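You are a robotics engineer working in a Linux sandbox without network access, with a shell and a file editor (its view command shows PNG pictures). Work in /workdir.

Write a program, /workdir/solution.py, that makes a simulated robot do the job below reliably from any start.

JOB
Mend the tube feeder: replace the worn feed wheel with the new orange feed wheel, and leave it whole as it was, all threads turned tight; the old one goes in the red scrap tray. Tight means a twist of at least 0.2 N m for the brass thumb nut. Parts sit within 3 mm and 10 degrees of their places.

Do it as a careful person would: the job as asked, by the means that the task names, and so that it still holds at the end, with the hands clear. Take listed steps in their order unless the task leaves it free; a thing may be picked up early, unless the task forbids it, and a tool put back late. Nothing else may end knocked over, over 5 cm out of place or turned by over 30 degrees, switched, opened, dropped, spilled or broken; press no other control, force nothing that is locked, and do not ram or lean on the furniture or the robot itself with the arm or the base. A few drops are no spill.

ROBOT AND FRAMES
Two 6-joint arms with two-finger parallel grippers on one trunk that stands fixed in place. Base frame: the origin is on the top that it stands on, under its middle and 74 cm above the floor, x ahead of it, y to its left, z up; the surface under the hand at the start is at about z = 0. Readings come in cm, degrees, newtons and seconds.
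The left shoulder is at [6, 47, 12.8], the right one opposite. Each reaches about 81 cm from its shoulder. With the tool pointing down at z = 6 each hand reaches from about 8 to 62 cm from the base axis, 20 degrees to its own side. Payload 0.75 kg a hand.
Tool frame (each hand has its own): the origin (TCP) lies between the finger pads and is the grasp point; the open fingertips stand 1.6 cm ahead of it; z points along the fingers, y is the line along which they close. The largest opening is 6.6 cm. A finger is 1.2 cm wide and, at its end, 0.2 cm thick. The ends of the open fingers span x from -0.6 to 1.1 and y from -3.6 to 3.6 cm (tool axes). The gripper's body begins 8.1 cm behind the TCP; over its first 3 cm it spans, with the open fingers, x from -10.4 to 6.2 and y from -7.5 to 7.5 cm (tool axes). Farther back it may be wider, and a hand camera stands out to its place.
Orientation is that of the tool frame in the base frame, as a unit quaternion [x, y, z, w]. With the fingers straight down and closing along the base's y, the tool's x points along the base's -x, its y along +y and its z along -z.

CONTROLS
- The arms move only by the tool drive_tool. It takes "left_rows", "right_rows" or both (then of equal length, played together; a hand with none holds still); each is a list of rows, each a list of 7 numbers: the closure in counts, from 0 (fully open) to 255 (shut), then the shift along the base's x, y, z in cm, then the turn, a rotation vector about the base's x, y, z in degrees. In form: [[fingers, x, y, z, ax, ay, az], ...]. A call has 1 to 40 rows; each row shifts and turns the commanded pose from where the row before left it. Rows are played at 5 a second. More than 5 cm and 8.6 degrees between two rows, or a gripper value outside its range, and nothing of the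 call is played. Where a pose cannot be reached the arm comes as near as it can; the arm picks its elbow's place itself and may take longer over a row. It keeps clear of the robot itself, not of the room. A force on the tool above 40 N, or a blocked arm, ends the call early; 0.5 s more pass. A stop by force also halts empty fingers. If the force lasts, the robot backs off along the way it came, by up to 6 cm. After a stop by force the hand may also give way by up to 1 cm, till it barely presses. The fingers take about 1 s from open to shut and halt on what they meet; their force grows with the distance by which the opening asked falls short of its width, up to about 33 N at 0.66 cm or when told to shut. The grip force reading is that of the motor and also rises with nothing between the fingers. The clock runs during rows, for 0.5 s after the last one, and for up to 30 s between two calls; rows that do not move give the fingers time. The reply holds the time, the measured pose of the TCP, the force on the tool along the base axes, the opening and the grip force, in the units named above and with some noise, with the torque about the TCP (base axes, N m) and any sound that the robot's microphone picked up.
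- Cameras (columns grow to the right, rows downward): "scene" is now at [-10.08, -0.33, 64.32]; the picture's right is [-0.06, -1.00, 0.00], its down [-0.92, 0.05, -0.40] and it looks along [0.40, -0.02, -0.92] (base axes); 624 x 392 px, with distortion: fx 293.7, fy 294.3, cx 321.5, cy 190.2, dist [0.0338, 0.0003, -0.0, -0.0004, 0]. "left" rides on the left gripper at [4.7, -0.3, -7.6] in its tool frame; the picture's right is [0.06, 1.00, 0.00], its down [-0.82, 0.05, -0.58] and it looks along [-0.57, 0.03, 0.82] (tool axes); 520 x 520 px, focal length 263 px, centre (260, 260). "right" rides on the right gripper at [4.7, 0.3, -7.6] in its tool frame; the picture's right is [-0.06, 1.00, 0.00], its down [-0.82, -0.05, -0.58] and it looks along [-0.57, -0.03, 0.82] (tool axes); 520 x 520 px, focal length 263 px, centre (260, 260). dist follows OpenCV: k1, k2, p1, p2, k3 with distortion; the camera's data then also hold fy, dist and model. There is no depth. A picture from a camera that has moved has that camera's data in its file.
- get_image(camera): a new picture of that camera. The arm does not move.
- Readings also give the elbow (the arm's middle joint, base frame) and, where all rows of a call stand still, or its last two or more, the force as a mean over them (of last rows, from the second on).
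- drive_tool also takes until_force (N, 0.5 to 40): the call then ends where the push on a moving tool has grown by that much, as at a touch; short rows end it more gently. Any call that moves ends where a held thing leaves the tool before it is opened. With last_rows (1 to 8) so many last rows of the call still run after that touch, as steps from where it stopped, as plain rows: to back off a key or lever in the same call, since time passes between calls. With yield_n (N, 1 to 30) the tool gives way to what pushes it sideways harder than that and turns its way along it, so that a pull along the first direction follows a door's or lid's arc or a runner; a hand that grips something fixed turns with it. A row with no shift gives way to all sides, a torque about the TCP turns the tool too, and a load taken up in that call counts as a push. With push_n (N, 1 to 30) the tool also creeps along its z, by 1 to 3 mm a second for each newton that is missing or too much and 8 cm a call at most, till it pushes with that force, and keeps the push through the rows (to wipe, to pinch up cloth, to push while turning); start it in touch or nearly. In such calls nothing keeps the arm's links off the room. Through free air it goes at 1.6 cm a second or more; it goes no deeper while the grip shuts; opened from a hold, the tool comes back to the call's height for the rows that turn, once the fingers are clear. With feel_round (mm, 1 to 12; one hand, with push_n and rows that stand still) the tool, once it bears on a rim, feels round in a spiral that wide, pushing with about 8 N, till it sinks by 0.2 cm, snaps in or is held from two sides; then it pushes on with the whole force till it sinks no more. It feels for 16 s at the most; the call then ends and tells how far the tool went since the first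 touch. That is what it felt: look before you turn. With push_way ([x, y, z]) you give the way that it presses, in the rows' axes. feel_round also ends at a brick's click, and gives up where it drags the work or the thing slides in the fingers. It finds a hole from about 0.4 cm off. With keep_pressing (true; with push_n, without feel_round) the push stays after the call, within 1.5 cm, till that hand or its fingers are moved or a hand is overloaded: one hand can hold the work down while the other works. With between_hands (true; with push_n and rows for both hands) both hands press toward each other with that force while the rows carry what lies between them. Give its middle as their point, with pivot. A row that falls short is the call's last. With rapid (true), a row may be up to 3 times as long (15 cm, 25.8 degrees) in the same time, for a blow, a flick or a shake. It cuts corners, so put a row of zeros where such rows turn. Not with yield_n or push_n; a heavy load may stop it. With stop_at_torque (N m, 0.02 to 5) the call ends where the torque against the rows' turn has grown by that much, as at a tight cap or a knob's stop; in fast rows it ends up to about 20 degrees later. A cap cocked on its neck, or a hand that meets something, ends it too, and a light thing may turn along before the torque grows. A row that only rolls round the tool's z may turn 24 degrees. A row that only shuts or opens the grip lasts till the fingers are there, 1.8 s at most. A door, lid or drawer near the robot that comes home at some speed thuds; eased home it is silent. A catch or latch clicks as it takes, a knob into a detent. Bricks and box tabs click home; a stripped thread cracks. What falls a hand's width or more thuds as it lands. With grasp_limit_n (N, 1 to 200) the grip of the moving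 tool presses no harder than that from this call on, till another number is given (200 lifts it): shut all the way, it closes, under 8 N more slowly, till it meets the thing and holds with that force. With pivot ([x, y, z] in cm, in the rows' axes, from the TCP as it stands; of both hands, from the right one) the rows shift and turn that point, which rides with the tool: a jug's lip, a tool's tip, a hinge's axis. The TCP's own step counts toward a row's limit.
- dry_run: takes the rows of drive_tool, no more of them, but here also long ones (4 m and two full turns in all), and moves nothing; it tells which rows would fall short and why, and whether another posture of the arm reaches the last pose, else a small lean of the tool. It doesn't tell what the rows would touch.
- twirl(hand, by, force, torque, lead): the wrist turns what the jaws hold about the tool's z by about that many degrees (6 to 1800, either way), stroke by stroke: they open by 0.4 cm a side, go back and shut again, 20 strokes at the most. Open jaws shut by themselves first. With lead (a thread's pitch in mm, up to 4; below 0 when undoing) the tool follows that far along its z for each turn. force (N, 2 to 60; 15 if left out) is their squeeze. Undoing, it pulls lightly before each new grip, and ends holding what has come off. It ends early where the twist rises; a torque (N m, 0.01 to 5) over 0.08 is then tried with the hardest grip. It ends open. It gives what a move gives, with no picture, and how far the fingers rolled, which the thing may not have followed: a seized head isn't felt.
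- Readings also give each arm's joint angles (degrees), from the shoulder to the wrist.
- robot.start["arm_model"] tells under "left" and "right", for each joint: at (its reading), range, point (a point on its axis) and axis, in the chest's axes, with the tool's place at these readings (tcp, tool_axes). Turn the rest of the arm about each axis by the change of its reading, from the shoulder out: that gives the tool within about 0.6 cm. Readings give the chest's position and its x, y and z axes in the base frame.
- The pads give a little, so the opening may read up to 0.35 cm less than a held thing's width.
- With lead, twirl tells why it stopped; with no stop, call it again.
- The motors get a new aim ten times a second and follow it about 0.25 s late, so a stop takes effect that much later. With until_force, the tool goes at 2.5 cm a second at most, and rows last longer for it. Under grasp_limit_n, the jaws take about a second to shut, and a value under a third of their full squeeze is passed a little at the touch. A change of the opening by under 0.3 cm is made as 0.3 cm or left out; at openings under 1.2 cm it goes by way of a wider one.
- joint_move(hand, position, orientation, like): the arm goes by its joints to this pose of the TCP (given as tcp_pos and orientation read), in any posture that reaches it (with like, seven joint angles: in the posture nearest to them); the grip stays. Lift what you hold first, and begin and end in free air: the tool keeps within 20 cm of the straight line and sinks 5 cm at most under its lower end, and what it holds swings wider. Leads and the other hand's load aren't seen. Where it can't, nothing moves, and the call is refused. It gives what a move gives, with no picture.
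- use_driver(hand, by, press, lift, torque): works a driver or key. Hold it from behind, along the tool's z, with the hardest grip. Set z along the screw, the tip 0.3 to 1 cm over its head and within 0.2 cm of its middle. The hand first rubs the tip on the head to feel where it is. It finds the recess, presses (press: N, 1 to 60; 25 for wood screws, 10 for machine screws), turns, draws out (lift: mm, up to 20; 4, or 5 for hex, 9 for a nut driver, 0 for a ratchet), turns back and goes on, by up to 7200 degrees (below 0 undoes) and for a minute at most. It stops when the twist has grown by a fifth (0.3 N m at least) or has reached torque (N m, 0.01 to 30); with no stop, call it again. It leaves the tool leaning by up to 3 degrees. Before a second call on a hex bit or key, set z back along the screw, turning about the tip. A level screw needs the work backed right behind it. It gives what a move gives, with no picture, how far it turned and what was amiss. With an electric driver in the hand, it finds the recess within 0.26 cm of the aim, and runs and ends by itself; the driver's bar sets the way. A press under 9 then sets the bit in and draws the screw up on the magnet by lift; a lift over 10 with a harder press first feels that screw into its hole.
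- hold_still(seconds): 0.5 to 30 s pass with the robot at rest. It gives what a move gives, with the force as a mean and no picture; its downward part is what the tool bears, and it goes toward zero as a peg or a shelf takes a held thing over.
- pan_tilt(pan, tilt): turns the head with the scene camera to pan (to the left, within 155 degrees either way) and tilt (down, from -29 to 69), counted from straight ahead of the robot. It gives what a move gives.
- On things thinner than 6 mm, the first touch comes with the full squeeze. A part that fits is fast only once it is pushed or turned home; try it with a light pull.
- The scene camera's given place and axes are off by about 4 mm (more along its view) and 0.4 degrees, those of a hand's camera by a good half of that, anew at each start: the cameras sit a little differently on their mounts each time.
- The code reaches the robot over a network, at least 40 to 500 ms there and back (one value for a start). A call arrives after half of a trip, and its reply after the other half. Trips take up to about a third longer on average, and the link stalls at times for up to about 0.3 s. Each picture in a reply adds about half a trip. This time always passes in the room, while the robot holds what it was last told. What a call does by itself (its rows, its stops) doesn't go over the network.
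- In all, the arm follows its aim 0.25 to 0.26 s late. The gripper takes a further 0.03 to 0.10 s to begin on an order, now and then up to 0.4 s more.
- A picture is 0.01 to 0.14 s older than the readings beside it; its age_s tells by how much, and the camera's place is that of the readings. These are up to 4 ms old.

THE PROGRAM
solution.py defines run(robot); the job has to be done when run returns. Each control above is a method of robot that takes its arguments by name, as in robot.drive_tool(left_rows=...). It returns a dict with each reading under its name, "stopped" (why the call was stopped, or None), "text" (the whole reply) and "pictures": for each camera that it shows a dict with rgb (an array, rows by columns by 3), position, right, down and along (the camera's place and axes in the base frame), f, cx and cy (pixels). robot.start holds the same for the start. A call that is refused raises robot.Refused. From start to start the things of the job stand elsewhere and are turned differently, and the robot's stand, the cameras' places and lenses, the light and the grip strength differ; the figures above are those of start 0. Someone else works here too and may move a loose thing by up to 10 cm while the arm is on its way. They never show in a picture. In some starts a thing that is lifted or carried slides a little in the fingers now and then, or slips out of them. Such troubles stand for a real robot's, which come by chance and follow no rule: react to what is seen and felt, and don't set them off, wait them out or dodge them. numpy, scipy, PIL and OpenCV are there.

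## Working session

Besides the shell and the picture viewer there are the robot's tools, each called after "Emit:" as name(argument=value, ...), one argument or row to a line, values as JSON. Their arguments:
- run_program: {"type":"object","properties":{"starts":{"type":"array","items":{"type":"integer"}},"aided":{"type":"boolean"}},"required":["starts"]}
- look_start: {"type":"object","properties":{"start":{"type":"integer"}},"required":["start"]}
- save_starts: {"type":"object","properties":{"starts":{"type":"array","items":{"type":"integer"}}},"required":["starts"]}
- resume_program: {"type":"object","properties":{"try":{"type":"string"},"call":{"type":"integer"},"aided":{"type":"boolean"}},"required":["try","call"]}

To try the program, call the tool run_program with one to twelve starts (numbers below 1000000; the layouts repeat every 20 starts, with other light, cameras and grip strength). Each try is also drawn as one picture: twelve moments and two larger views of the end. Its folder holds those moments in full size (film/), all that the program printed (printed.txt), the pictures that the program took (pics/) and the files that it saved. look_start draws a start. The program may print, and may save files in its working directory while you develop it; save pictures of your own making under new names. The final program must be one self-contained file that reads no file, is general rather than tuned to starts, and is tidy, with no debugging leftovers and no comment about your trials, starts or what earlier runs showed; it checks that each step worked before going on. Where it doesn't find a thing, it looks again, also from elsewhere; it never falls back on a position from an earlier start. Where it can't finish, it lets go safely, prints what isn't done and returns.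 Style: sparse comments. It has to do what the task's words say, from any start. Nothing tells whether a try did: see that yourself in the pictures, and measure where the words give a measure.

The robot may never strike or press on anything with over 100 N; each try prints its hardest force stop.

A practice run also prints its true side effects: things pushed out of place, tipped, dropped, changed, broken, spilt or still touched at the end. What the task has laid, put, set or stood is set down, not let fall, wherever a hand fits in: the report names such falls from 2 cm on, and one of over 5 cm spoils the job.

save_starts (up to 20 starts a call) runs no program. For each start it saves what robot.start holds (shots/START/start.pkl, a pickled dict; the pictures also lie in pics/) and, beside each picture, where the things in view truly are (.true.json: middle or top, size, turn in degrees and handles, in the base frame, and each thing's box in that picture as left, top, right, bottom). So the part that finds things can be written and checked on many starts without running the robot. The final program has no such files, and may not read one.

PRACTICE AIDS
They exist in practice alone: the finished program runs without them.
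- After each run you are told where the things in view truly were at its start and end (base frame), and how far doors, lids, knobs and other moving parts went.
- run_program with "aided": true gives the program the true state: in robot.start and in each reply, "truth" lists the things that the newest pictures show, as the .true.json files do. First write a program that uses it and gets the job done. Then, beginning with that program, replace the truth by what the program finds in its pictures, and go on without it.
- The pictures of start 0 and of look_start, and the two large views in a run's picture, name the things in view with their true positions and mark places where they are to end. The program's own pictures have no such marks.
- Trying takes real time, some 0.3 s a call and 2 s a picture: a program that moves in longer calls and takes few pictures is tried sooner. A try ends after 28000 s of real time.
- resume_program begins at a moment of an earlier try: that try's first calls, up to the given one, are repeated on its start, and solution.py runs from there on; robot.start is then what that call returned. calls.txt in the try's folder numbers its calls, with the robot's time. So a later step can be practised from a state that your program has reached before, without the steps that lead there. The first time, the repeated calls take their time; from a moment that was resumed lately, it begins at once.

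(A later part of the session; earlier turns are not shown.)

```bash
cd /workdir; cat src/60_bench.py src/65_plan.py
```

```text
# ---------------------------------------------------------------- what is where

class Bench:
    """Keeps the places of the feeder, its parts and the things round it."""

    MIDDLE = np.array([0, 0, 6.0])

    def __init__(self, robot):
        self.robot = robot
        self.arms = [Arm(robot, side) for side in ("left", "right")]
        self.feeder = self.good = self.leaflet = self.view = None
        self.head = pose()
        self.tray = Part("scrap tray", TRAY, where="lost")
        self.parts = []

    def home(self, part):
        return self.feeder @ pose(part.home)

    def blocks(self, *without):
        blocks = robot_blocks(self.arms) + feeder_blocks(self.feeder, self.good)
        if self.leaflet is not None:
            blocks.append(Block(self.leaflet @ pose(9.5 * X), (9.7, 22), 0, 26.7, 0.506))
        return blocks + [p.block() for p in self.parts + [self.tray] if p not in without and p.where not in ("hand", "lost")]

    def feeder_model(self, eye):
        return feeder_edges(eye, self.good, [p for p in self.parts if p.where in ("feeder", "pin")])

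    def scene(self):
        pic = Picture(self.robot.get_image(camera="scene")["pictures"]["scene"])
        return View(pic, pic.given @ self.head)

    def find_feeder(self):
        view = self.scene()
        starts = [spun(level(T, 0), flip) for _, T in view.scan(FEEDER, grid((5, 45), (-25, 25), 0.7, 2.5)) for flip in (0, 180)]
        fits = [view.fit(lambda eye: feeder_edges(eye, good, whole_feeder(good)), T, (1.5, 1.5, 0.6, 0.5, 0.5, 5), about=self.MIDDLE)
                for T in starts for good in (-SHAFT, SHAFT)]
        if not fits or best_of(fits).share < 0.6:
            return False
        seen = best_of(fits).pose
        self.feeder = level(seen, 0)
        view.cam = self.feeder @ inv(seen) @ view.cam
        self.head = inv(view.pic.given) @ view.cam
        near = np.sign(apply(inv(self.feeder), view.cam[:3, 3])[0])
        rim = np.array([(near * 2.2 * np.cos(a), 2.2 * np.sin(a), z) for a in np.linspace(-0.6, 0.6, 5) for z in (6.2, 6.7, 7.2)])
        orange = [view.sample(view.tones[0] + view.tones[2], apply(self.feeder, rim + y * Y))[0].mean() for y in (-SHAFT, SHAFT)]
        self.good = (-SHAFT, SHAFT)[int(np.argmax(orange))]
        say("feeder", round(best_of(fits).share, 2), self.feeder[:3, 3], round(yaw_of(self.feeder), 1), np.array(orange), self.good)
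        self.parts = whole_feeder(self.good)
        for part in self.parts:
            part.place = self.home(part)
        self.parts.append(Part("new wheel", WHEEL, self.parts[-1].home, "lost"))
        return True

    def take_stock(self):
        """Find the loose things in the scene picture."""
        view = self.view = self.scene()
        for block in robot_blocks(self.arms) + feeder_blocks(self.feeder, self.good):
            view.hide(block.hull)
        for part in self.parts:
            if part.where in ("feeder", "pin"):
                view.hide(apply(part.place, part.shape.hull))
        fit = None if self.leaflet is None else view.fit(leaflet_edges, self.leaflet, (0.5, 0.5, 0.2, 0.5, 0.5, 1))
        if fit is None or fit.share < 0.5:
            found = view.leaflet()
            self.leaflet = self.leaflet if found is None else found
            say("leaflet", fit and round(fit.share, 2), found is not None and (found[:3, 3], round(yaw_of(found))))
        if self.leaflet is not None:
            view.hide(apply(self.leaflet, SHEET))
        missing = [p for p in [self.tray] + self.parts if p.where in ("table", "lost")]
        for radius in (1.5, 13, 100):
            for part in list(missing):
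                found = view.find(part.shape, part.place, radius)
                if found is not None:
                    say("stock", part.name, radius, found[:3, 3], round(yaw_of(found)))
                    part.place, part.where = level(found, part.shape.half[2]), "table"
                    view.hide(apply(part.place, part.shape.hull))
                    missing.remove(part)
        for part in missing:
            say("stock", part.name, "MISSING")
            part.where = "lost"

    def look(self, arm, wide=False):
        """A picture from the hand: finds the held part in the fingers, and the hand's own pose from the feeder."""
        pic = arm.picture()
        if arm.part:
            self.find_held(arm, pic)
            mask_out(pic, inv(arm.mount) @ arm.part.held, arm.part.shape.hull, 3)
        guess = inv(arm.tool @ arm.mount) @ self.feeder
        fit = fit_edges(pic, guess, self.feeder_model, about=self.MIDDLE)
        if wide:
            fit = best_of([fit] + [fit_edges(pic, T, self.feeder_model, about=self.MIDDLE)
                                   for T in search_edges(pic, guess, self.feeder_model, keep=3)])
        seen = self.feeder @ inv(arm.mount @ fit.pose)
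        gap = gap_between(arm.tool, seen)
        sure = fit.share > 0.6 and fit.count > 40 and (wide or norm(gap[:3]) < 1 and norm(gap[3:]) < 3)
        say("look", arm.side, sure, round(fit.share, 2), int(fit.count), gap, "at", seen[:3, 3] - self.feeder[:3, 3], round(arm.yaw), TRUTH())
        if sure:
            R = self.feeder[:3, :3]
            lever = np.cross(R.T, seen[:3, 3] - apply(self.feeder, self.MIDDLE)).T
            G = np.block([[R, np.radians(lever)], [0 * R, R]])
            arm.learn(seen, 2 * G @ fit.doubt @ G.T + np.diag(np.square([0.035, 0.035, 0.035, 0.18, 0.18, 0.13])))
        return View(pic, arm.tool @ arm.mount), sure

    def track(self, arm):
        for wide in (False, True):
            view, sure = self.look(arm, wide)
            if sure:
                return view
        raise Trouble(f"the {arm.side} camera doesn't show the feeder clearly")

    def find_held(self, arm, pic):
        part = arm.part
        if not arm.grips(part):
            raise Lost(f"the {part.name} isn't between the fingers")

        def fit_from(held):
            return part.shape.fit(pic, inv(arm.mount) @ held, (6, 4, 2.5, 1.5, 1, 0.7), (0.4, 0.4, 0.4, 4, 4, 8))

        fit = fit_from(part.held)
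        if fit.share < 0.5:
            slides = [pose((x, 0, z)) @ pose(part.held[:3, 3], turn(tip * Y) @ part.held[:3, :3])
                      for x, z, tip in ((0.6, 0, 0), (-0.6, 0, 0), (0, 0.6, 0), (0, -0.6, 0), (0, 0, 12), (0, 0, -12))]
            fit = best_of([fit] + [fit_from(held) for held in slides])
        held = arm.mount @ fit.pose
        say("held", part.name, round(fit.share, 2), int(fit.count), held[:3, 3], "change", gap_between(part.held, held), arm.width)
        if fit.share > 0.3:
            part.held = held

    def spot(self, arm, part):
        """Find a part, or the tray, with the hand's camera."""
        if part.where in ("feeder", "pin"):
            fit = self.track(arm).locate(part.shape, part.place, (0.2, 0.2, 0.3, 1, 1, 3), 0.2)
            say("spot", part.name, round(fit.share, 2), int(fit.count), gap_between(self.home(part), fit.pose))
            if part.where == "pin" and fit.share > 0.35:
                part.place = level(fit.pose)
            return
        view = self.look(arm)[0]
        for block in feeder_blocks(self.feeder, self.good):
            view.hide(block.hull)
        for other in self.parts:
            if other is not part and other.where in ("table", "feeder", "pin"):
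                view.hide(apply(other.place, other.shape.hull))
        for radius in (1.5, 12):
            found = view.find(part.shape, part.place, radius)
            if found is not None:
                say("spot", part.name, found[:3, 3], gap_between(part.place, found))
                part.place = found
                return
        raise Trouble(f"the {part.name} isn't where it was seen")


# ---------------------------------------------------------------- choosing grasps, spots and ways

def entry(part):
    """How far over its home the part meets its pin."""
    return part.shape.pin + part.shape.half[2] - part.home[2]


def headroom(part, where):
    return {"table": 4.5, "tray": 6.0}.get(where) or entry(part) + 1.0


def opening(part):
    return round(part.shape.width + 1.5, 1)


@lru_cache
def grasps(shape):
    """Ways to hold an upright part, as its pose in the tool's axes; those under one key come to the same thing."""
    ahead, leans = (0, (0,)) if shape is NUT else (0.25, (0, -10, 10, 20))
    ways = {}
    for lean in leans:
        for yaw in (90, 270) if shape is BRIDGE else range(0, 360, 10):
            held = pose((ahead, 0, shape.hold + 0.01 * abs(lean)), (turn(yaw * Z) @ turn(-lean * Y) @ DOWN).T)
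            ways.setdefault((lean, yaw % {WHEEL: 60, BRIDGE: 360}.get(shape, 1)), []).append(held)
    return ways


class Planner(Bench):
    RELAY = 25

    def effort(self, arm, part, tool, where, blocks):
        """How awkward it is to hold the part with the tool there; infinite where it can't be done."""
        stretch = arm.stretch(raised(tool, headroom(part, where)))
        twist = abs(arm.heading(tool) - arm.bearing(tool[:3, 3]))
        if stretch > arm.REACH or twist > 150:
            return np.inf
        points = apply(tool, hand_points(opening(part)))
        room = clearance(points, [block for block in blocks if block.top > points[:, 2].min() - 0.15])
        if room < 0.3:
            return np.inf
        if part.shape is NUT and where != "table":
            twist += 2 * abs(wrap(yaw_of(tool) - yaw_of(self.feeder), 180))
        return 3 * max(2 - room, 0) ** 2 + (max(stretch - 52, 0) / 4) ** 2 + (twist / 100) ** 2 + tilt_of(tool) / 8

    def placings(self, arm, part, held, place, where, blocks):
        """The turns in which the part may be put in that place, as (effort, its pose), the best first."""
        step = part.shape.period if where == "feeder" or part.shape is BRIDGE else 0
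        options = []
        for yaw in range(0, 360, step or 15):
            T = spun(place, yaw)
            end_for_end = 4 if part.shape is BRIDGE and where == "feeder" and yaw else 0
            options.append((self.effort(arm, part, T @ inv(held), where, blocks) + end_for_end, T))
        return sorted((option for option in options if option[0] < np.inf), key=lambda option: option[0])

    def destination(self, part, where):
        if where == "tray":
            return level(self.tray.place, 0.4 + part.shape.half[2]), where, self.blocks(part, self.tray)
        return self.home(part), where, self.blocks(part)

    def onward(self, part, where):
        """For each arm and kind of grasp, the effort of putting the part where it belongs."""
        efforts = {(arm, key): 0 for arm in self.arms for key in grasps(part.shape)}
        if where != "table":
            goal = self.destination(part, where)
            for arm, key in efforts:
                placings = self.placings(arm, part, grasps(part.shape)[key][0], *goal)
                efforts[arm, key] = min(placings[0][0], self.RELAY) if placings else self.RELAY
        return efforts

    def picks(self, part, place, where, onward, blocks):
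        options = [(self.effort(arm, part, place @ inv(held), where, blocks) + more, arm, held)
                   for (arm, key), more in onward.items() for held in grasps(part.shape)[key]]
        return sorted((option for option in options if option[0] < np.inf), key=lambda option: option[0])

    def reaches(self, arm, tool):
        return arm.can(*(arm.within(raised(T, max(17 - T[2, 3], 0))) for T in (arm.tool, tool)), tool)

    def choose_grasp(self, part, where):
        options = self.picks(part, part.place, part.where, self.onward(part, where), self.blocks(part))
        for effort, arm, held in options[:40]:
            if self.reaches(arm, part.place @ inv(held)):
                say("grasp", part.name, arm.side, round(effort, 1), "yaw", round(arm.heading(part.place @ inv(held))), "lean", round(tilt_of(held)))
                return arm, held
        raise Trouble(f"no hand gets at the {part.name}")

    def choose_placing(self, arm, part, where):
        for _, T in self.placings(arm, part, part.held, *self.destination(part, where))[:6]:
            if self.reaches(arm, raised(T, headroom(part, where)) @ inv(part.held)):
                return T
        return None

    def bare_spots(self, part, blocks):
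        """Poses on the open table, as (how cramped it is, pose)."""
        shape, spots = part.shape, []
        places = grid((2, 46), (-40, 40.1), 2.0, shape.half[2])
        for yaw in range(0, 180, 15) if shape is BRIDGE else (0,):
            rim, near, far = (places[:, None] + outline(shape.half, shape.radius + r, -shape.half[2], 1.5) @ turn(yaw * Z).T
                              for r in (0, 1.5, 6))
            room = clearance(rim, blocks)
            cramped = 0.6 * np.maximum(5.5 - room, 0) + 0.3 * np.maximum(10 - clearance(rim, robot_blocks(self.arms)), 0)
            bare = np.minimum(self.view.mean("table", rim, least=0.9), self.view.mean("table", near, least=0.6))
            good = (room > 2) & (bare > 0.85) & (self.view.mean("table", far, 1.0) > 0.75)
            spots += [(c, pose(p, turn(yaw * Z))) for c, p in zip(cramped[good], places[good])]
        return spots

    def choose_spot(self, arm, part, then):
        """Where to lay the held part, so that a hand can take it on to where it is wanted then."""
        blocks = self.blocks(part) + [Block(self.feeder, (1.4, 9.5), 0, 12.3)]
        onward = self.onward(part, then)
        users = {arm, min(onward, key=onward.get)[0]} if then != "table" else {arm}
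        onward = {way: effort for way, effort in onward.items() if effort < min(onward.values()) + 3}
        spots = []
        for effort, T in self.bare_spots(part, blocks):
            spans = [norm(T[:2, 3] - user.chain.shoulder[:2]) for user in users]
            effort += apart(T, arm.tool) / 8 + sum((max(span - 50, 28 - span, 0) / 4) ** 2 for span in spans)
            spots.append((effort, T))
        options = []
        for effort, T in sorted(spots, key=lambda spot: spot[0])[:150]:
            placings = self.placings(arm, part, part.held, T, "table", blocks)
            picks = self.picks(part, T, "table", onward, blocks) if placings and then != "table" else [(0,)]
            if placings and picks:
                options += [(effort + more + picks[0][0], S) for more, S in placings[:2]]
            if sum(option[0] < self.RELAY for option in options) >= 24:
                break
        for effort, T in sorted(options, key=lambda option: option[0]):
            if self.reaches(arm, T @ inv(part.held)):
                say("lay spot", part.name, round(effort, 1), T[:3, 3], "yaw", round(arm.heading(T @ inv(part.held))))
                return T
        raise Trouble(f"there is no room on the table for the {part.name}")

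    def travel(self, arm, goal):
        """Go to goal along the lowest way that keeps clear of everything."""
        points, blocks, start = hand_points(round(arm.width, 1)), self.blocks(), arm.tool
        if arm.part:
            points = np.vstack([points, apply(arm.part.held, arm.part.shape.hull)])

        def room(A, B):
            return clearance(np.vstack([apply(T, points) for T in [A] + arm.between(A, B, 1.5)]), blocks)

        least = [min(room(T, T), 1.5) - 0.15 for T in (start, goal)]
        for hub in (None, (20, 22 * arm.sign), (14, 16 * arm.sign), (26, 32 * arm.sign)):
            for z in max(start[2, 3], goal[2, 3]) + np.array([0, 1, 2, 3, 5, 7, 9, 11, 14, 18]):
                up, over = (arm.within(raised(T, min(z, 30) - T[2, 3])) for T in (start, goal))
                way = [up, *(pose((*hub, up[2, 3]), T[:3, :3]) for T in (up, over) if hub), over]
                if (room(start, up) > least[0] and room(over, goal) > least[1]
                        and all(room(A, B) > 1.5 for A, B in zip(way, way[1:])) and arm.can(*way, goal)):
                    say("travel", arm.side, goal[:3, 3], round(arm.heading(goal)), "via", hub, round(z, 1))
                    return arm.glide(*way, goal)
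        raise Trouble(f"the {arm.side} arm finds no clear way")

    def park(self, *arms):
        for arm in arms:
            if norm(gap_between(arm.tool, arm.rest)[:3]) > 3:
                self.travel(arm, arm.rest)
```

```bash
cd /workdir; cat src/70_job.py src/90_run.py; cat build.sh dev/rec.py
```

```text
# ---------------------------------------------------------------- the job

PITCH, STROKE, NUT_GAP = 0.125, 150, 4.0
NUDGES = [(0, 0), (0, 0), (0.15, 0), (-0.15, 0), (0, 0.15), (0, -0.15)]


class Job(Planner):
    def get_ready(self):
        for arm in self.arms:
            arm.glide(raised(arm.rest, max(arm.tool[2, 3] - arm.rest[2, 3], 1)), arm.rest)
        for pan, tilt in ((0, 63), (0, 52), (25, 60), (-25, 60)):
            self.robot.pan_tilt(pan=pan, tilt=tilt)
            if self.find_feeder():
                break
        else:
            raise Trouble("the feeder isn't to be seen")
        self.take_stock()
        for arm in self.arms:
            self.gauge(arm)
            self.park(arm)

    def gauge(self, arm):
        """Learn from the feeder how the arm's readings are off."""
        sure = 0
        for y, z, yaw in ((5, 19, 0), (4, 17, -50), (7, 21, 20), (2, 18, -90), (5, 23, 0)):
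            try:
                if arm.mount is None:
                    arm.picture()
                self.travel(arm, arm.within(upright(self.feeder[:3, 3] + (0, y * arm.sign, z), yaw * arm.sign)))
                sure += self.look(arm, wide=True)[1]
            except Trouble:
                say("gauge trouble")
                arm.glide(pose(-3 * X) @ spun(arm.rest, yaw + 40))
            if sure == 2:
                return
        raise Trouble(f"the {arm.side} camera doesn't show the feeder clearly")

    def mend(self):
        self.get_ready()
        *upper, worn, new = self.parts
        for part in upper:
            self.bring(part, "table")
        self.bring(worn, "tray")
        for part in [new] + upper[::-1]:
            self.bring(part, "feeder")
        self.park(*self.arms)

    def bring(self, part, where):
        troubled = False
        for _ in range(12):
            if part.where == where:
                return
            say("==== bring", part.name, part.where, "->", where, CLOCK())
            try:
                if troubled:
                    self.back_off()
                self.park(*self.arms)
                self.take_stock()
                arm = next((arm for arm in self.arms if arm.part), None)
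                if arm:
                    self.lay(arm, part, where)
                else:
                    self.put(self.fetch(part, where), part, where)
                troubled = False
            except Trouble as trouble:
                print(f"Trying the {part.name} again: {trouble}")
                say("TROUBLE", trouble, TRUTH())
                troubled = True
        if part.where != where:
            raise Trouble(f"the {part.name} didn't get to its place")

    def back_off(self):
        """Get the hands clear after a step that failed."""
        for arm in self.arms:
            part = arm.part
            if part and not arm.grips(part):
                part.place, part.where, arm.part = level(arm.tool @ part.held), "lost", None
            elif part:
                over = gap_between(self.home(part), arm.tool @ part.held)
                if norm(over[:2]) < 1.5 and over[2] < entry(part):
                    if arm.comes_up():
                        arm.glide(arm.within(raised(arm.tool, entry(part) - over[2] + 0.5)), step=0.5, free=False)
                    else:
                        self.let_go(arm, "pin")
            if not arm.part and arm.grip > 250:
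                arm.jaws(min(arm.width + 1.5, 6.6))

    # ------------------------------------------------------------ taking

    def fetch(self, part, where):
        if part.where == "lost":
            self.search(part)
        if where == "tray" and self.tray.where == "lost":
            self.search(self.tray)
        for _ in range(4):
            arm, held = self.choose_grasp(part, where)
            self.park(*(other for other in self.arms if other is not arm))
            arm.jaws(opening(part))
            height, before = headroom(part, part.where), part.place
            self.travel(arm, raised(part.place, height) @ inv(held))
            self.spot(arm, part)
            if apart(before, part.place) < 1 and abs(wrap(yaw_of(before) - yaw_of(part.place))) < 10:
                break
        else:
            raise Trouble(f"the {part.name} doesn't stay put")
        before = part.place
        for over in (height - 1 if height > 3 else height, 0.5):
            arm.settle(raised(part.place, over) @ inv(held), 0.15, 0.2)
            self.spot(arm, part)
            if apart(before, part.place) > 1:
                raise Trouble(f"the {part.name} has moved")
        if part.shape is NUT and part.where != "table":
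            self.unscrew(arm, part)
        else:
            arm.settle(part.place @ inv(held), 0.08)
            held = inv(arm.tool) @ part.place
            held[1, 3] = 0
            arm.jaws(0)
            if not arm.grips(part):
                raise Trouble(f"the fingers missed the {part.name}")
        part.held, part.where, part.handled, arm.part = held, "hand", True, part
        arm.glide(raised(part.place, max(height - part.place[2, 3] + before[2, 3], 1.5)) @ inv(held) if part.shape is not NUT
                  else arm.within(raised(arm.tool, height - 0.7)), step=0.6, free=False)
        self.look(arm)
        return arm

    def unscrew(self, arm, part):
        middle, part.where = arm.bearing(part.place[:3, 3]), "pin"
        for _ in range(16):
            arm.send(arm.jaw_rows(NUT_GAP) + arm.roll_rows(NUT_GAP, middle - STROKE - arm.yaw))
            arm.settle(upright(part.place[:3, 3] + NUT.hold * Z, arm.yaw), 0.15, 0.2)
            by = middle + STROKE - arm.yaw
            stopped = arm.send(arm.jaw_rows(0) + arm.roll_rows(0, by, PITCH * by / 360))
            say("undo", arm.tool[:3, 3] - self.home(part)[:3, 3], arm.width, arm.twist)
            if stopped or not arm.grips(part):
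                raise Trouble(f"the {part.name} doesn't turn")
            if arm.comes_up():
                return
            part.place = raised(part.place, PITCH * by / 360)
        raise Trouble(f"the {part.name} doesn't come off")

    def search(self, part):
        raise Trouble(f"the {part.name} isn't to be seen")

    # ------------------------------------------------------------ putting

    def put(self, arm, part, where):
        askew = part.shape is NUT and (norm(part.held[:2, 3]) > 0.25 or tilt_of(part.held) > 5)
        place = None if where == "table" or askew else self.choose_placing(arm, part, where)
        if place is None:
            self.lay(arm, part, where)
        elif where == "tray":
            self.scrap(arm, part, place)
        elif part.shape is NUT:
            self.screw_on(arm, part)
        else:
            self.seat(arm, part, place)

    def let_go(self, arm, where):
        part = arm.part
        arm.relax()
        part.place, part.where, arm.part = level(arm.tool @ part.held), where, None
        arm.jaws(opening(part))
        arm.glide(arm.within(raised(arm.tool, 3)), step=0.8)

    def set_down(self, arm, part, place, where):
        arm.glide(raised(place, 1.2) @ inv(part.held), step=1.0)
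        self.look(arm)
        left = arm.lower(place @ inv(part.held), beyond=1.2, step=0.3, force=5)
        if left > 0.8:
            arm.glide(raised(arm.tool, 2.5), step=0.8)
            raise Trouble(f"something is under the {part.name}")
        self.let_go(arm, where)

    def lay(self, arm, part, then):
        place = self.choose_spot(arm, part, then)
        self.travel(arm, raised(place, headroom(part, "table")) @ inv(part.held))
        ground = apply(level(place, 0), np.vstack([outline(part.shape.half, part.shape.radius + r, 0, 0.7) for r in (0, 1, 2)]))
        bare = self.look(arm)[0].mean("table", ground, 1.0, 0.15)
        say("bare", bare)
        if bare < 0.8:
            raise Trouble("the spot on the table is no longer free")
        self.set_down(arm, part, place, "table")
        self.spot(arm, part)

    def scrap(self, arm, part, place):
        for _ in range(3):
            self.travel(arm, raised(place, headroom(part, "tray")) @ inv(part.held))
            before = self.tray.place
            self.spot(arm, self.tray)
            place = self.choose_placing(arm, part, "tray")
            if place is None:
                break
            if apart(before, self.tray.place) < 1:
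                self.set_down(arm, part, place, "tray")
                brown = self.look(arm)[0].mean("brown", apply(part.place, part.shape.face))
                say("in tray", brown)
                if brown < 0.4:
                    part.where = "lost"
                    raise Trouble(f"the {part.name} isn't in the tray")
                return
        raise Trouble("the tray has moved")

    def hover(self, arm, part, goal):
        """Bring the held part just over its pin; goal gives the tool's pose for a height over its home."""
        arm.settle(goal(entry(part) + 0.8), 0.15, 0.25)
        for _ in range(3):
            self.track(arm)
            if norm(gap_between(arm.tool, goal(entry(part) + 0.3))[:3] * (1, 1, 0.35)) < 0.08:
                return
            arm.settle(goal(entry(part) + 0.3), 0.05, 0.12)

    def seat(self, arm, part, place):
        self.travel(arm, raised(place, headroom(part, "feeder")) @ inv(part.held))
        self.track(arm)
        for nudge in NUDGES:
            def goal(height=0.0, yaw=0.0):
                return pose((*nudge, height)) @ spun(place, yaw) @ inv(part.held)

            self.hover(arm, part, goal)
            left = arm.lower(goal())
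            say("seat", part.name, nudge, round(left, 2))
            if part.shape is WHEEL and 0.8 < left < entry(part) - 1:
                for yaw in (8, -8, 16, -16, 24, -24, 32, -32):
                    arm.glide(goal(left - 0.3, yaw), step=0.3, free=False)
                    left = arm.lower(goal(0, yaw))
                    say("wiggle", yaw, round(left, 2))
                    if left < 0.8:
                        break
            self.track(arm)
            off = gap_between(self.home(part), arm.tool @ part.held)
            say("seated?", off)
            if off[2] < (0.9 if part.shape is WHEEL else 0.35) and norm(off[:2]) < 0.4:
                self.let_go(arm, "pin")
                return self.check_seat(arm, part)
            arm.glide(goal(entry(part) + 0.8), step=0.5, free=False)
        raise Trouble(f"the {part.name} doesn't go onto its pin")

    def check_seat(self, arm, part):
        home = spun(self.home(part), yaw_of(part.place) - yaw_of(self.feeder))
        fit = self.track(arm).locate(part.shape, home, (0.2, 0.2, 0.4, 1, 1, 3), 0.2)
        off = gap_between(home, fit.pose)
        say("check", part.name, round(fit.share, 2), int(fit.count), off)
        if fit.share < 0.25 or norm(off[:3]) > 0.3:
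            raise Trouble(f"the {part.name} doesn't sit right")
        part.place, part.where = home, "feeder"

    def screw_on(self, arm, part):
        home = self.home(part)
        middle = arm.bearing(home[:3, 3])
        for k, nudge in enumerate(NUDGES):
            def goal(height):
                T = upright(home[:3, 3] + (*nudge, height - NUT.half[2]), middle + (90, 140)[k % 2])
                return T @ pose(-apply(part.held, -NUT.half))

            if k == 0:
                self.travel(arm, goal(headroom(part, "feeder")))
                self.track(arm)
            self.hover(arm, part, goal)
            left = arm.lower(goal(0.7), beyond=0.9, step=0.2, force=8)
            say("on stud", nudge, round(left, 2), arm.push)
            arm.send(arm.roll_rows(0, middle - STROKE - arm.yaw, -0.1))
            say("turned", arm.tool[:3, 3] - home[:3, 3], arm.push, arm.twist)
            if not arm.comes_up():
                break
            arm.glide(arm.within(raised(arm.tool, 1)), step=0.5)
        else:
            raise Trouble(f"the {part.name} doesn't catch its thread")
        part.place, part.where, arm.part = raised(home, 0.65), "pin", None
        for _ in range(16):
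            arm.send(arm.jaw_rows(NUT_GAP) + arm.roll_rows(NUT_GAP, middle + STROKE - arm.yaw))
            arm.settle(upright(part.place[:3, 3] + NUT.hold * Z, arm.yaw), 0.15, 0.2)
            yaw = arm.yaw
            stopped = arm.send(arm.jaw_rows(0) + arm.roll_rows(0, middle - STROKE - yaw, -0.1), stop_at_torque=0.1)
            say("do up", arm.tool[:3, 3] - home[:3, 3], round(yaw - arm.yaw), arm.width, arm.twist)
            if not arm.grips(part):
                raise Trouble(f"the fingers missed the {part.name}")
            part.place = raised(part.place, max(PITCH * (arm.yaw - yaw) / 360, home[2, 3] - part.place[2, 3]))
            if stopped and self.tighten(arm, part, middle):
                arm.glide(arm.within(raised(arm.tool, 2.5)), step=0.8)
                return self.check_seat(arm, part)
        raise Trouble(f"the {part.name} doesn't get tight")

    def tighten(self, arm, part, middle):
        """Turn in small steps till the twist, beyond the wrist's own friction, is well over 0.2 N m."""
        arm.send(arm.jaw_rows(NUT_GAP) + arm.roll_rows(NUT_GAP, middle + 100 - arm.yaw))
        self.track(arm)
        arm.send(arm.roll_rows(NUT_GAP, -8) + arm.jaw_rows(NUT_GAP) * 3)
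        friction = max(arm.twist, 0)
        arm.settle(upright(part.place[:3, 3] + (NUT.hold - 0.1) * Z, arm.yaw))
        arm.jaws(0)
        twists, most = [0, 0], 0
        while len(twists) < 16 and most < 0.3:
            arm.send(arm.roll_rows(0, -5) + arm.jaw_rows(0) * 3)
            twists.append(arm.twist - friction)
            most = max(most, np.mean(twists[-3:]))
        say("tighten", friction, np.array(twists), most)
        arm.jaws(NUT_GAP)
        return most > 0.23

    def give_up(self):
        """Set down what a hand still holds, and get the hands clear."""
        for _ in range(3):
            try:
                self.back_off()
                for arm in self.arms:
                    if arm.part:
                        self.lay(arm, arm.part, "table")
                return self.park(*self.arms)
            except Trouble:
                continue

    def report(self):
        for part in self.parts:
            wanted = "tray" if part.shape is WORN else "feeder"
            if part.where != wanted or not part.handled:
                print(f"Not done: the {part.name} is not {'in the tray' if wanted == 'tray' else 'refitted'}.")


def run(robot):
    robot = REC(robot)
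    job = Job(robot)
    try:
        job.mend()
        print("The feeder is mended.")
    except (Trouble, robot.Refused) as trouble:
        print(f"Stopped: {trouble}.")
        if job.parts:
            job.give_up()
        job.report()
#!/bin/bash
cd /workdir; cat src/[0-9]*.py "$@" > solution.py; python3 -m py_compile solution.py


import pickle, time, traceback
_R=[None]
class REC:
    def __init__(self, robot):
        self._r=robot; self.start=robot.start; self.Refused=robot.Refused; self.log=[]; self.f=open('log.txt','w'); self.truth=robot.start.get('truth'); _R[0]=self; self.t=0; self.t0=time.time(); self.pics=0
    def __getattr__(self,name):
        fn=getattr(self._r,name)
        def call(**k):
            o=fn(**k); self.log.append((name,k,{a:b for a,b in o.items() if a!='pictures'},{c:{a:b for a,b in p.items() if a!='rgb'} for c,p in o.get('pictures',{}).items()}))
            self.t=o.get('time_s',self.t)
            if name=='get_image': self.truth=o.get('truth'); self.pics+=1
            if o.get('stopped'): say(name,'STOPPED',o['stopped'])
            if name=='drive_tool':
                x=' | '.join(l for l in o['text'].split('\n') if not l.startswith(('left_','right_','chest','head','time_s','truth'))).split('left joints allow')[0].split('right joints allow')[0]
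                if any(w in x for w in ('sound','heard','thud','click','crack','short','reach','slid','slip')): say('TEXT',x[:400])
            return o
        return call
def say(*a):
    r=_R[0]
    with np.printoptions(precision=2,suppress=True,linewidth=250): print(f'[{len(r.log)} p{r.pics-1}]',*a,file=r.f,flush=True)
def TRUTH():
    return ' '.join('%s%s/%s/%s'%({'orange feed wheel':'O','worn feed wheel':'W','bearing bridge':'B','brass thumb nut':'N','black spacer':'S','red scrap tray':'T'}[t['name']],str(t['centre']).replace(' ',''),round(t['yaw']),t['tilt']) for t in _R[0].truth or [] if t['name'] not in ('leaflet','scrap'))
def CLOCK(): return f'robot {_R[0].t:.0f}s real {time.time()-_R[0].t0:.0f}s'
_run=run
_spot=Bench.look
def _look(self,arm,wide=False):
    out=_spot(self,arm,wide); _R[0].__dict__.setdefault('views',{})[_R[0].pics-1]=dict(side=arm.side,mount=arm.mount,tool=arm.tool,width=arm.width,feeder=self.feeder,held=arm.part and arm.part.name,parts=[(p.name,p.where,p.place,p.held) for p in self.parts+[self.tray]])
    return out
Bench.look=_look
def run(robot):
    try: _run(robot)
    except Exception: say(traceback.format_exc()); print(traceback.format_exc())
    finally:
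        say('END',CLOCK()); pickle.dump((_R[0].log,_R[0].__dict__.get('views')),open('log.pkl','wb'))
```

```bash
cd /workdir; cat src/10_vision.py src/30_kin.py
```

```text
"""Mends the tube feeder: nuts, bridge and spacer off, the worn wheel into the tray, the new wheel on, all back."""
from collections import namedtuple
from functools import lru_cache

import cv2
import numpy as np
from scipy.spatial.transform import Rotation

X, Y, Z = np.eye(3)
DOWN = np.diag([-1.0, 1.0, -1.0])
norm = np.linalg.norm


def turn(degrees):
    return Rotation.from_rotvec(np.radians(degrees)).as_matrix()


def turn_of(R):
    return np.degrees(Rotation.from_matrix(R).as_rotvec())


def pose(p=(0, 0, 0), R=np.eye(3)):
    T = np.eye(4)
    T[:3, :3], T[:3, 3] = R, p
    return T


def inv(T):
    return pose(-T[:3, :3].T @ T[:3, 3], T[:3, :3].T)


def apply(T, P):
    return np.asarray(P, float) @ T[:3, :3].T + T[:3, 3]


def wrap(angle, period=360.0):
    return (angle + period / 2) % period - period / 2


def yaw_of(T):
    return np.degrees(np.arctan2(-T[0, 1], T[1, 1]))


def tilt_of(T):
    return np.degrees(np.arccos(min(abs(T[2, 2]), 1.0)))


def spun(T, degrees):
    return T @ pose(R=turn(degrees * Z))


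def raised(T, by):
    return pose(by * Z) @ T


def level(T, z=None):
    """The nearest upright pose."""
    return pose((*T[:2, 3], T[2, 3] if z is None else z), turn(yaw_of(T) * Z))


def upright(p, yaw):
    """The pose of a tool that points straight down."""
    return pose(p, turn(yaw * Z) @ DOWN)


def gap_between(A, B):
    """The shift (cm) and turn (degrees) in base axes that take pose A to pose B."""
    return np.r_[B[:3, 3] - A[:3, 3], turn_of(B[:3, :3] @ A[:3, :3].T)]


def moved(T, gap):
    return pose(T[:3, 3] + gap[:3], turn(gap[3:]) @ T[:3, :3])


def apart(A, B):
    return norm(A[:2, 3] - B[:2, 3])


# ---------------------------------------------------------------- pictures and edge fitting

Fit = namedtuple("Fit", "pose share count doubt")


class Picture:
    def __init__(self, data):
        self.rgb = np.ascontiguousarray(data["rgb"][..., :3])
        self.soft = cv2.GaussianBlur(self.rgb.astype(np.float32), (0, 0), 0.7)
        self.f = np.array([data["f"], data.get("fy", data["f"])])
        self.c = np.array([data["cx"], data["cy"]]) - 0.5
        self.k1 = data["dist"][0] if "dist" in data else 0.0
        u, _, v = np.linalg.svd(np.array([data["right"], data["down"], data["along"]]).T)
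        self.given = pose(data["position"], u @ v)
        self.free = np.zeros(self.rgb.shape[:2], np.uint8)
        self.free[3:-3, 3:-3] = 1

    def pixels(self, Q):
        n = Q[..., :2] / np.maximum(Q[..., 2:], 0.3)
        return n * (1 + self.k1 * np.minimum((n * n).sum(-1, keepdims=True), 3)) * self.f + self.c

    def rays(self, uv):
        d = n = (np.asarray(uv, float) - self.c) / self.f
        for _ in range(4):
            n = d / (1 + self.k1 * (n * n).sum(-1, keepdims=True))
        return np.concatenate([n, np.ones_like(n[..., :1])], -1)

    def shows(self, uv):
        h, w = self.free.shape
        u = np.clip(np.rint(uv[..., 0]), 0, w - 1).astype(int)
        v = np.clip(np.rint(uv[..., 1]), 0, h - 1).astype(int)
        return self.free[v, u] > 0

    def colours(self, uv):
        flat = uv.reshape(len(uv), -1, 2).astype(np.float32)
        out = cv2.remap(self.soft, flat, None, cv2.INTER_LINEAR, borderMode=cv2.BORDER_REPLICATE)
        return out.reshape(uv.shape[:-1] + (3,))


def edge_rows(P, along, inward, tint):
    """One row an edge point: place, direction, the way into the face, the colour that grows that way."""
    P = np.atleast_2d(P)
    return np.hstack([np.broadcast_to(np.asarray(a, float), P.shape) for a in (P, along, inward, tint)])


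def line(a, b, inward, tint, gap=0.3):
    a, b = np.asarray(a, float), np.asarray(b, float)
    n = max(1, int(norm(b - a) / gap))
    s = (np.arange(n)[:, None] + 0.5) / n
    return edge_rows(a + s * (b - a), (b - a) / norm(b - a), inward, tint)


def circle(centre, radius, tint, n=48):
    a = np.arange(n) * 2 * np.pi / n
    out = np.c_[np.cos(a), np.sin(a), 0 * a]
    return edge_rows(centre + radius * out, np.cross(Z, out), -out, tint)


def polygon(corners, tint, gap=0.3):
    corners = np.asarray(corners, float)
    return np.vstack([line(a, b, np.cross(Z, b - a) / norm(b - a), tint, gap)
                      for a, b in zip(corners, np.roll(corners, -1, 0))])


def hexagon(centre, radius, yaw=0.0):
    a = np.radians(yaw + 60 * np.arange(6))
    return centre + radius * np.c_[np.cos(a), np.sin(a), 0 * a]


def rectangle(x, y, z):
    return [(x, y, z), (-x, y, z), (-x, -y, z), (x, -y, z)]


def flanks(a, b, radius, eye, tint, gap=0.3):
    """The two outlines of a cylinder from a to b."""
    a, b = np.asarray(a, float), np.asarray(b, float)
    axis = (b - a) / norm(b - a)
    v = eye - a - (eye - a) @ axis * axis
    c = min(radius / max(norm(v), 1e-6), 1.0)
    v = v / max(norm(v), 1e-6)
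    outs = [c * v + s * np.sqrt(1 - c * c) * np.cross(axis, v) for s in (-1, 1)]
    return np.vstack([line(a + radius * o, b + radius * o, -o, tint, gap) for o in outs])


def hidden(P, eye, boxes=(), rods=()):
    """Which points lie behind boxes (low, high) or upright rods (x, y, radius, foot, top)."""
    d = eye - P
    d = d / norm(d, axis=1, keepdims=True)
    d[np.abs(d) < 1e-9] = 1e-9
    out = np.zeros(len(P), bool)
    for low, high in boxes:
        a, b = (np.add(low, 0.02) - P) / d, (np.subtract(high, 0.02) - P) / d
        out |= np.maximum(np.minimum(a, b).max(1), 0.03) < np.maximum(a, b).min(1)
    for x, y, radius, foot, top in rods:
        q = P[:, :2] - (x, y)
        a, b = (d[:, :2] ** 2).sum(1), (q * d[:, :2]).sum(1)
        root = np.sqrt(np.maximum(b * b - a * ((q * q).sum(1) - (radius - 0.02) ** 2), 0))
        lo, hi = (foot + 0.02 - P[:, 2]) / d[:, 2], (top - 0.02 - P[:, 2]) / d[:, 2]
        enter = np.maximum(np.maximum((-b - root) / a, np.minimum(lo, hi)), 0.03)
        out |= enter < np.minimum((-b + root) / a, np.maximum(lo, hi))
    return out


def project_edges(pic, T, E):
    """The rows that show in the picture, with their pixels and inward normals; T is model to camera."""
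    Q = apply(T, E[:, :3])
    uv = pic.pixels(Q)
    t = pic.pixels(apply(T, E[:, :3] + 0.01 * E[:, 3:6])) - uv
    w = pic.pixels(apply(T, E[:, :3] + 0.01 * E[:, 6:9])) - uv
    n = np.c_[-t[:, 1], t[:, 0]] / np.maximum(norm(t, axis=1, keepdims=True), 1e-9)
    n *= np.where((n * w).sum(1, keepdims=True) < 0, -1, 1)
    keep = (Q[:, 2] > 2) & pic.shows(uv)
    return E[keep], uv[keep], n[keep]


def edge_profiles(pic, E, uv, n, reach):
    s = np.arange(-reach - 2, reach + 3.0)
    t = np.c_[n[:, 1], -n[:, 0]]
    grid = uv[:, None, None] + s[:, None, None] * n[:, None, None] + np.array([-1.2, 0, 1.2])[:, None] * t[:, None, None]
    colour = pic.colours(grid).mean(2)
    slope = (colour[:, 2:] - colour[:, :-2]) / 2
    tinted = (slope * E[:, None, 9:]).sum(2)
    plain = ~E[:, 9:].any(1)
    tinted[plain] = norm(slope[plain], axis=2) / 1.73
    return tinted


def match_edges(pic, E, uv, n, spread):
    """For each edge point, the offset along its normal to the best edge nearby, and its strength."""
    reach = int(2.5 * spread + 1.5)
    g = edge_profiles(pic, E, uv, n, reach)
    a, b, c = g[:, :-2], g[:, 1:-1], g[:, 2:]
    offset = np.arange(-reach, reach + 1) + np.clip((c - a) / np.maximum(2 * (2 * b - a - c), 1e-6), -0.5, 0.5)
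    merit = np.where((b >= a) & (b >= c), np.maximum(b - 2, 0), 0) * np.exp(-0.5 * (offset / (1.5 * spread)) ** 2)
    i, k = np.arange(len(E)), merit.argmax(1)
    return offset[i, k], np.where(merit[i, k] > 0, np.minimum((b[i, k] - 2) / 8, 1), 0)


def fit_edges(pic, T, model, spreads=(4, 2.5, 1.5, 1, 0.7), slack=(2, 2, 2, 8, 8, 8), about=(0, 0, 0), prior=None):
    """Move a model (a function of the eye's place) onto the picture's edges.

    slack: how far it may shift (cm) and turn (degrees) from prior, in its own axes.
    Returns the model-to-camera pose, the share of edge points that fit, their number and the pose's covariance.
    """
    centre = pose(about)
    prior = T if prior is None else prior
    stiff = np.diag(1 / np.square(slack))
    moves = [pose(0.01 * a) for a in np.eye(3)] + [centre @ pose(R=turn(0.01 * a)) @ inv(centre) for a in np.eye(3)]
    for spread in spreads:
        E, uv, n = project_edges(pic, T, model(inv(T)[:3, 3]))
        if len(E) < 8:
            return Fit(T, 0.0, 0.0, np.linalg.inv(stiff))
        offset, strength = match_edges(pic, E, uv, n, spread)
        goal = uv + n * offset[:, None]
        J = np.array([((pic.pixels(apply(T @ m, E[:, :3])) - uv) * n).sum(1) for m in moves]).T / 0.01
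        for _ in range(3):
            r = ((goal - pic.pixels(apply(T, E[:, :3]))) * n).sum(1)
            w = 0.3 * strength / (1 + (r / spread) ** 2) ** 2 / spread ** 2
            D = inv(prior @ centre) @ T @ centre
            away = np.r_[D[:3, 3], turn_of(D[:3, :3])]
            doubt = np.linalg.inv(J.T @ (J * w[:, None]) + stiff)
            step = doubt @ (J.T @ (w * r) - stiff @ away)
            T = T @ centre @ pose(step[:3], turn(step[3:])) @ inv(centre)
    r = ((goal - pic.pixels(apply(T, E[:, :3]))) * n).sum(1)
    count = float((np.minimum(2 * strength, 1) * np.exp(-0.5 * (r / 0.8) ** 2)).sum())
    return Fit(T, count / len(E), count, doubt)


def best_of(fits):
    return max(fits, key=lambda fit: fit.count)


def search_edges(pic, T, model, reach=44, rolls=(-9, -6, -3, 0, 3, 6, 9), scales=(0.94, 1, 1.06), keep=5):
    """Likely model-to-camera poses, from sliding the model's edges over the picture."""
    small = cv2.resize(cv2.GaussianBlur(pic.soft, (0, 0), 1.0), None, fx=0.5, fy=0.5, interpolation=cv2.INTER_AREA)
    gx, gy = (cv2.Sobel(small, cv2.CV_32F, *d, scale=1 / 8) for d in ((1, 0), (0, 1)))
    free = cv2.resize(pic.free, small.shape[1::-1], interpolation=cv2.INTER_NEAREST)
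    m = reach // 2
    maps = {}

    def response(tint, way):
        if (tint, way) not in maps:
            a = way * np.pi / 6
            along, across = ((gx * c + gy * s) @ np.float32(tint)
                             for c, s in ((np.cos(a), np.sin(a)), (-np.sin(a), np.cos(a))))
            g = np.clip((along - np.abs(across) - 1) / 8, 0, 1).astype(np.float32) * free
            g = cv2.GaussianBlur(cv2.dilate(g, np.ones((3, 3), np.uint8)), (0, 0), 0.8)
            maps[tint, way] = np.pad(g - cv2.blur(g, (21, 21)), 2 * m)
        return maps[tint, way]

    E = model(inv(T)[:3, 3])
    E = E[E[:, 9:].any(1)]
    E = project_edges(pic, T, E)[0]
    if len(E) < 8:
        return []
    middle = apply(T, E[:, :3]).mean(0)
    found = []
    for roll in rolls:
        for scale in scales:
            S = pose(middle * (scale - 1)) @ pose(R=turn(roll * middle / norm(middle))) @ T
            rows, uv, n = project_edges(pic, S, E)
            total = np.zeros((2 * m + 1, 2 * m + 1), np.float32)
            ways = np.rint(np.arctan2(n[:, 1], n[:, 0]) * 6 / np.pi).astype(int) % 12
            for row, (u, v), way in zip(rows, np.rint((uv - 0.5) / 2).astype(int) + m, ways):
                total += response(tuple(row[9:]), way)[v:v + 2 * m + 1, u:u + 2 * m + 1]
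            v, u = np.unravel_index(total.argmax(), total.shape)
            a, b = middle / norm(middle), pic.rays(pic.pixels(middle) + 2.0 * np.array([u - m, v - m]))
            found.append((total[v, u], pose(R=turn(np.degrees(np.cross(a, b / norm(b))))) @ S))
    return [S for _, S in sorted(found, key=lambda x: -x[0])[:keep]]


# ---------------------------------------------------------------- arm geometry

class Chain:
    def __init__(self, start, side):
        model = start["arm_model"][side]
        self.used = [i for i, (low, high) in enumerate(model["range"]) if high > low]
        self.at, self.limits, self.points, axes = (
            np.array(model[key], float)[self.used] for key in ("at", "range", "point", "axis"))
        self.axes = axes / norm(axes, axis=1, keepdims=True)
        self.chest = pose(start["chest position"])
        u, _, v = np.linalg.svd(np.array(model["tool_axes"]).T)
        self.tool = pose(model["tcp"], u @ v)
        self.shoulder = apply(self.chest, self.points[1])

    def forward(self, q):
        """The tool's pose and its change for a degree of each joint."""
        T, axes, points = self.chest, [], []
        for axis, point, R in zip(self.axes, self.points, turn(self.axes * (q - self.at)[:, None])):
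            axes.append(T[:3, :3] @ axis)
            points.append(apply(T, point))
            T = T @ pose(point - R @ point, R)
        T = T @ self.tool
        return T, np.vstack([np.radians(np.cross(axes, T[:3, 3] - np.array(points))).T, np.array(axes).T])

    def solve(self, goal, q):
        """The joint angles near q for a pose, and whether they reach it."""
        q = np.array(q, float)
        for _ in range(40):
            T, J = self.forward(q)
            gap = gap_between(T, goal)
            if norm(gap) < 1e-3:
                return q, True
            step = np.linalg.solve(J.T @ J + 1e-5 * np.eye(6), J.T @ gap)
            q += step * min(1, 20 / np.abs(step).max())
        return q, False
```

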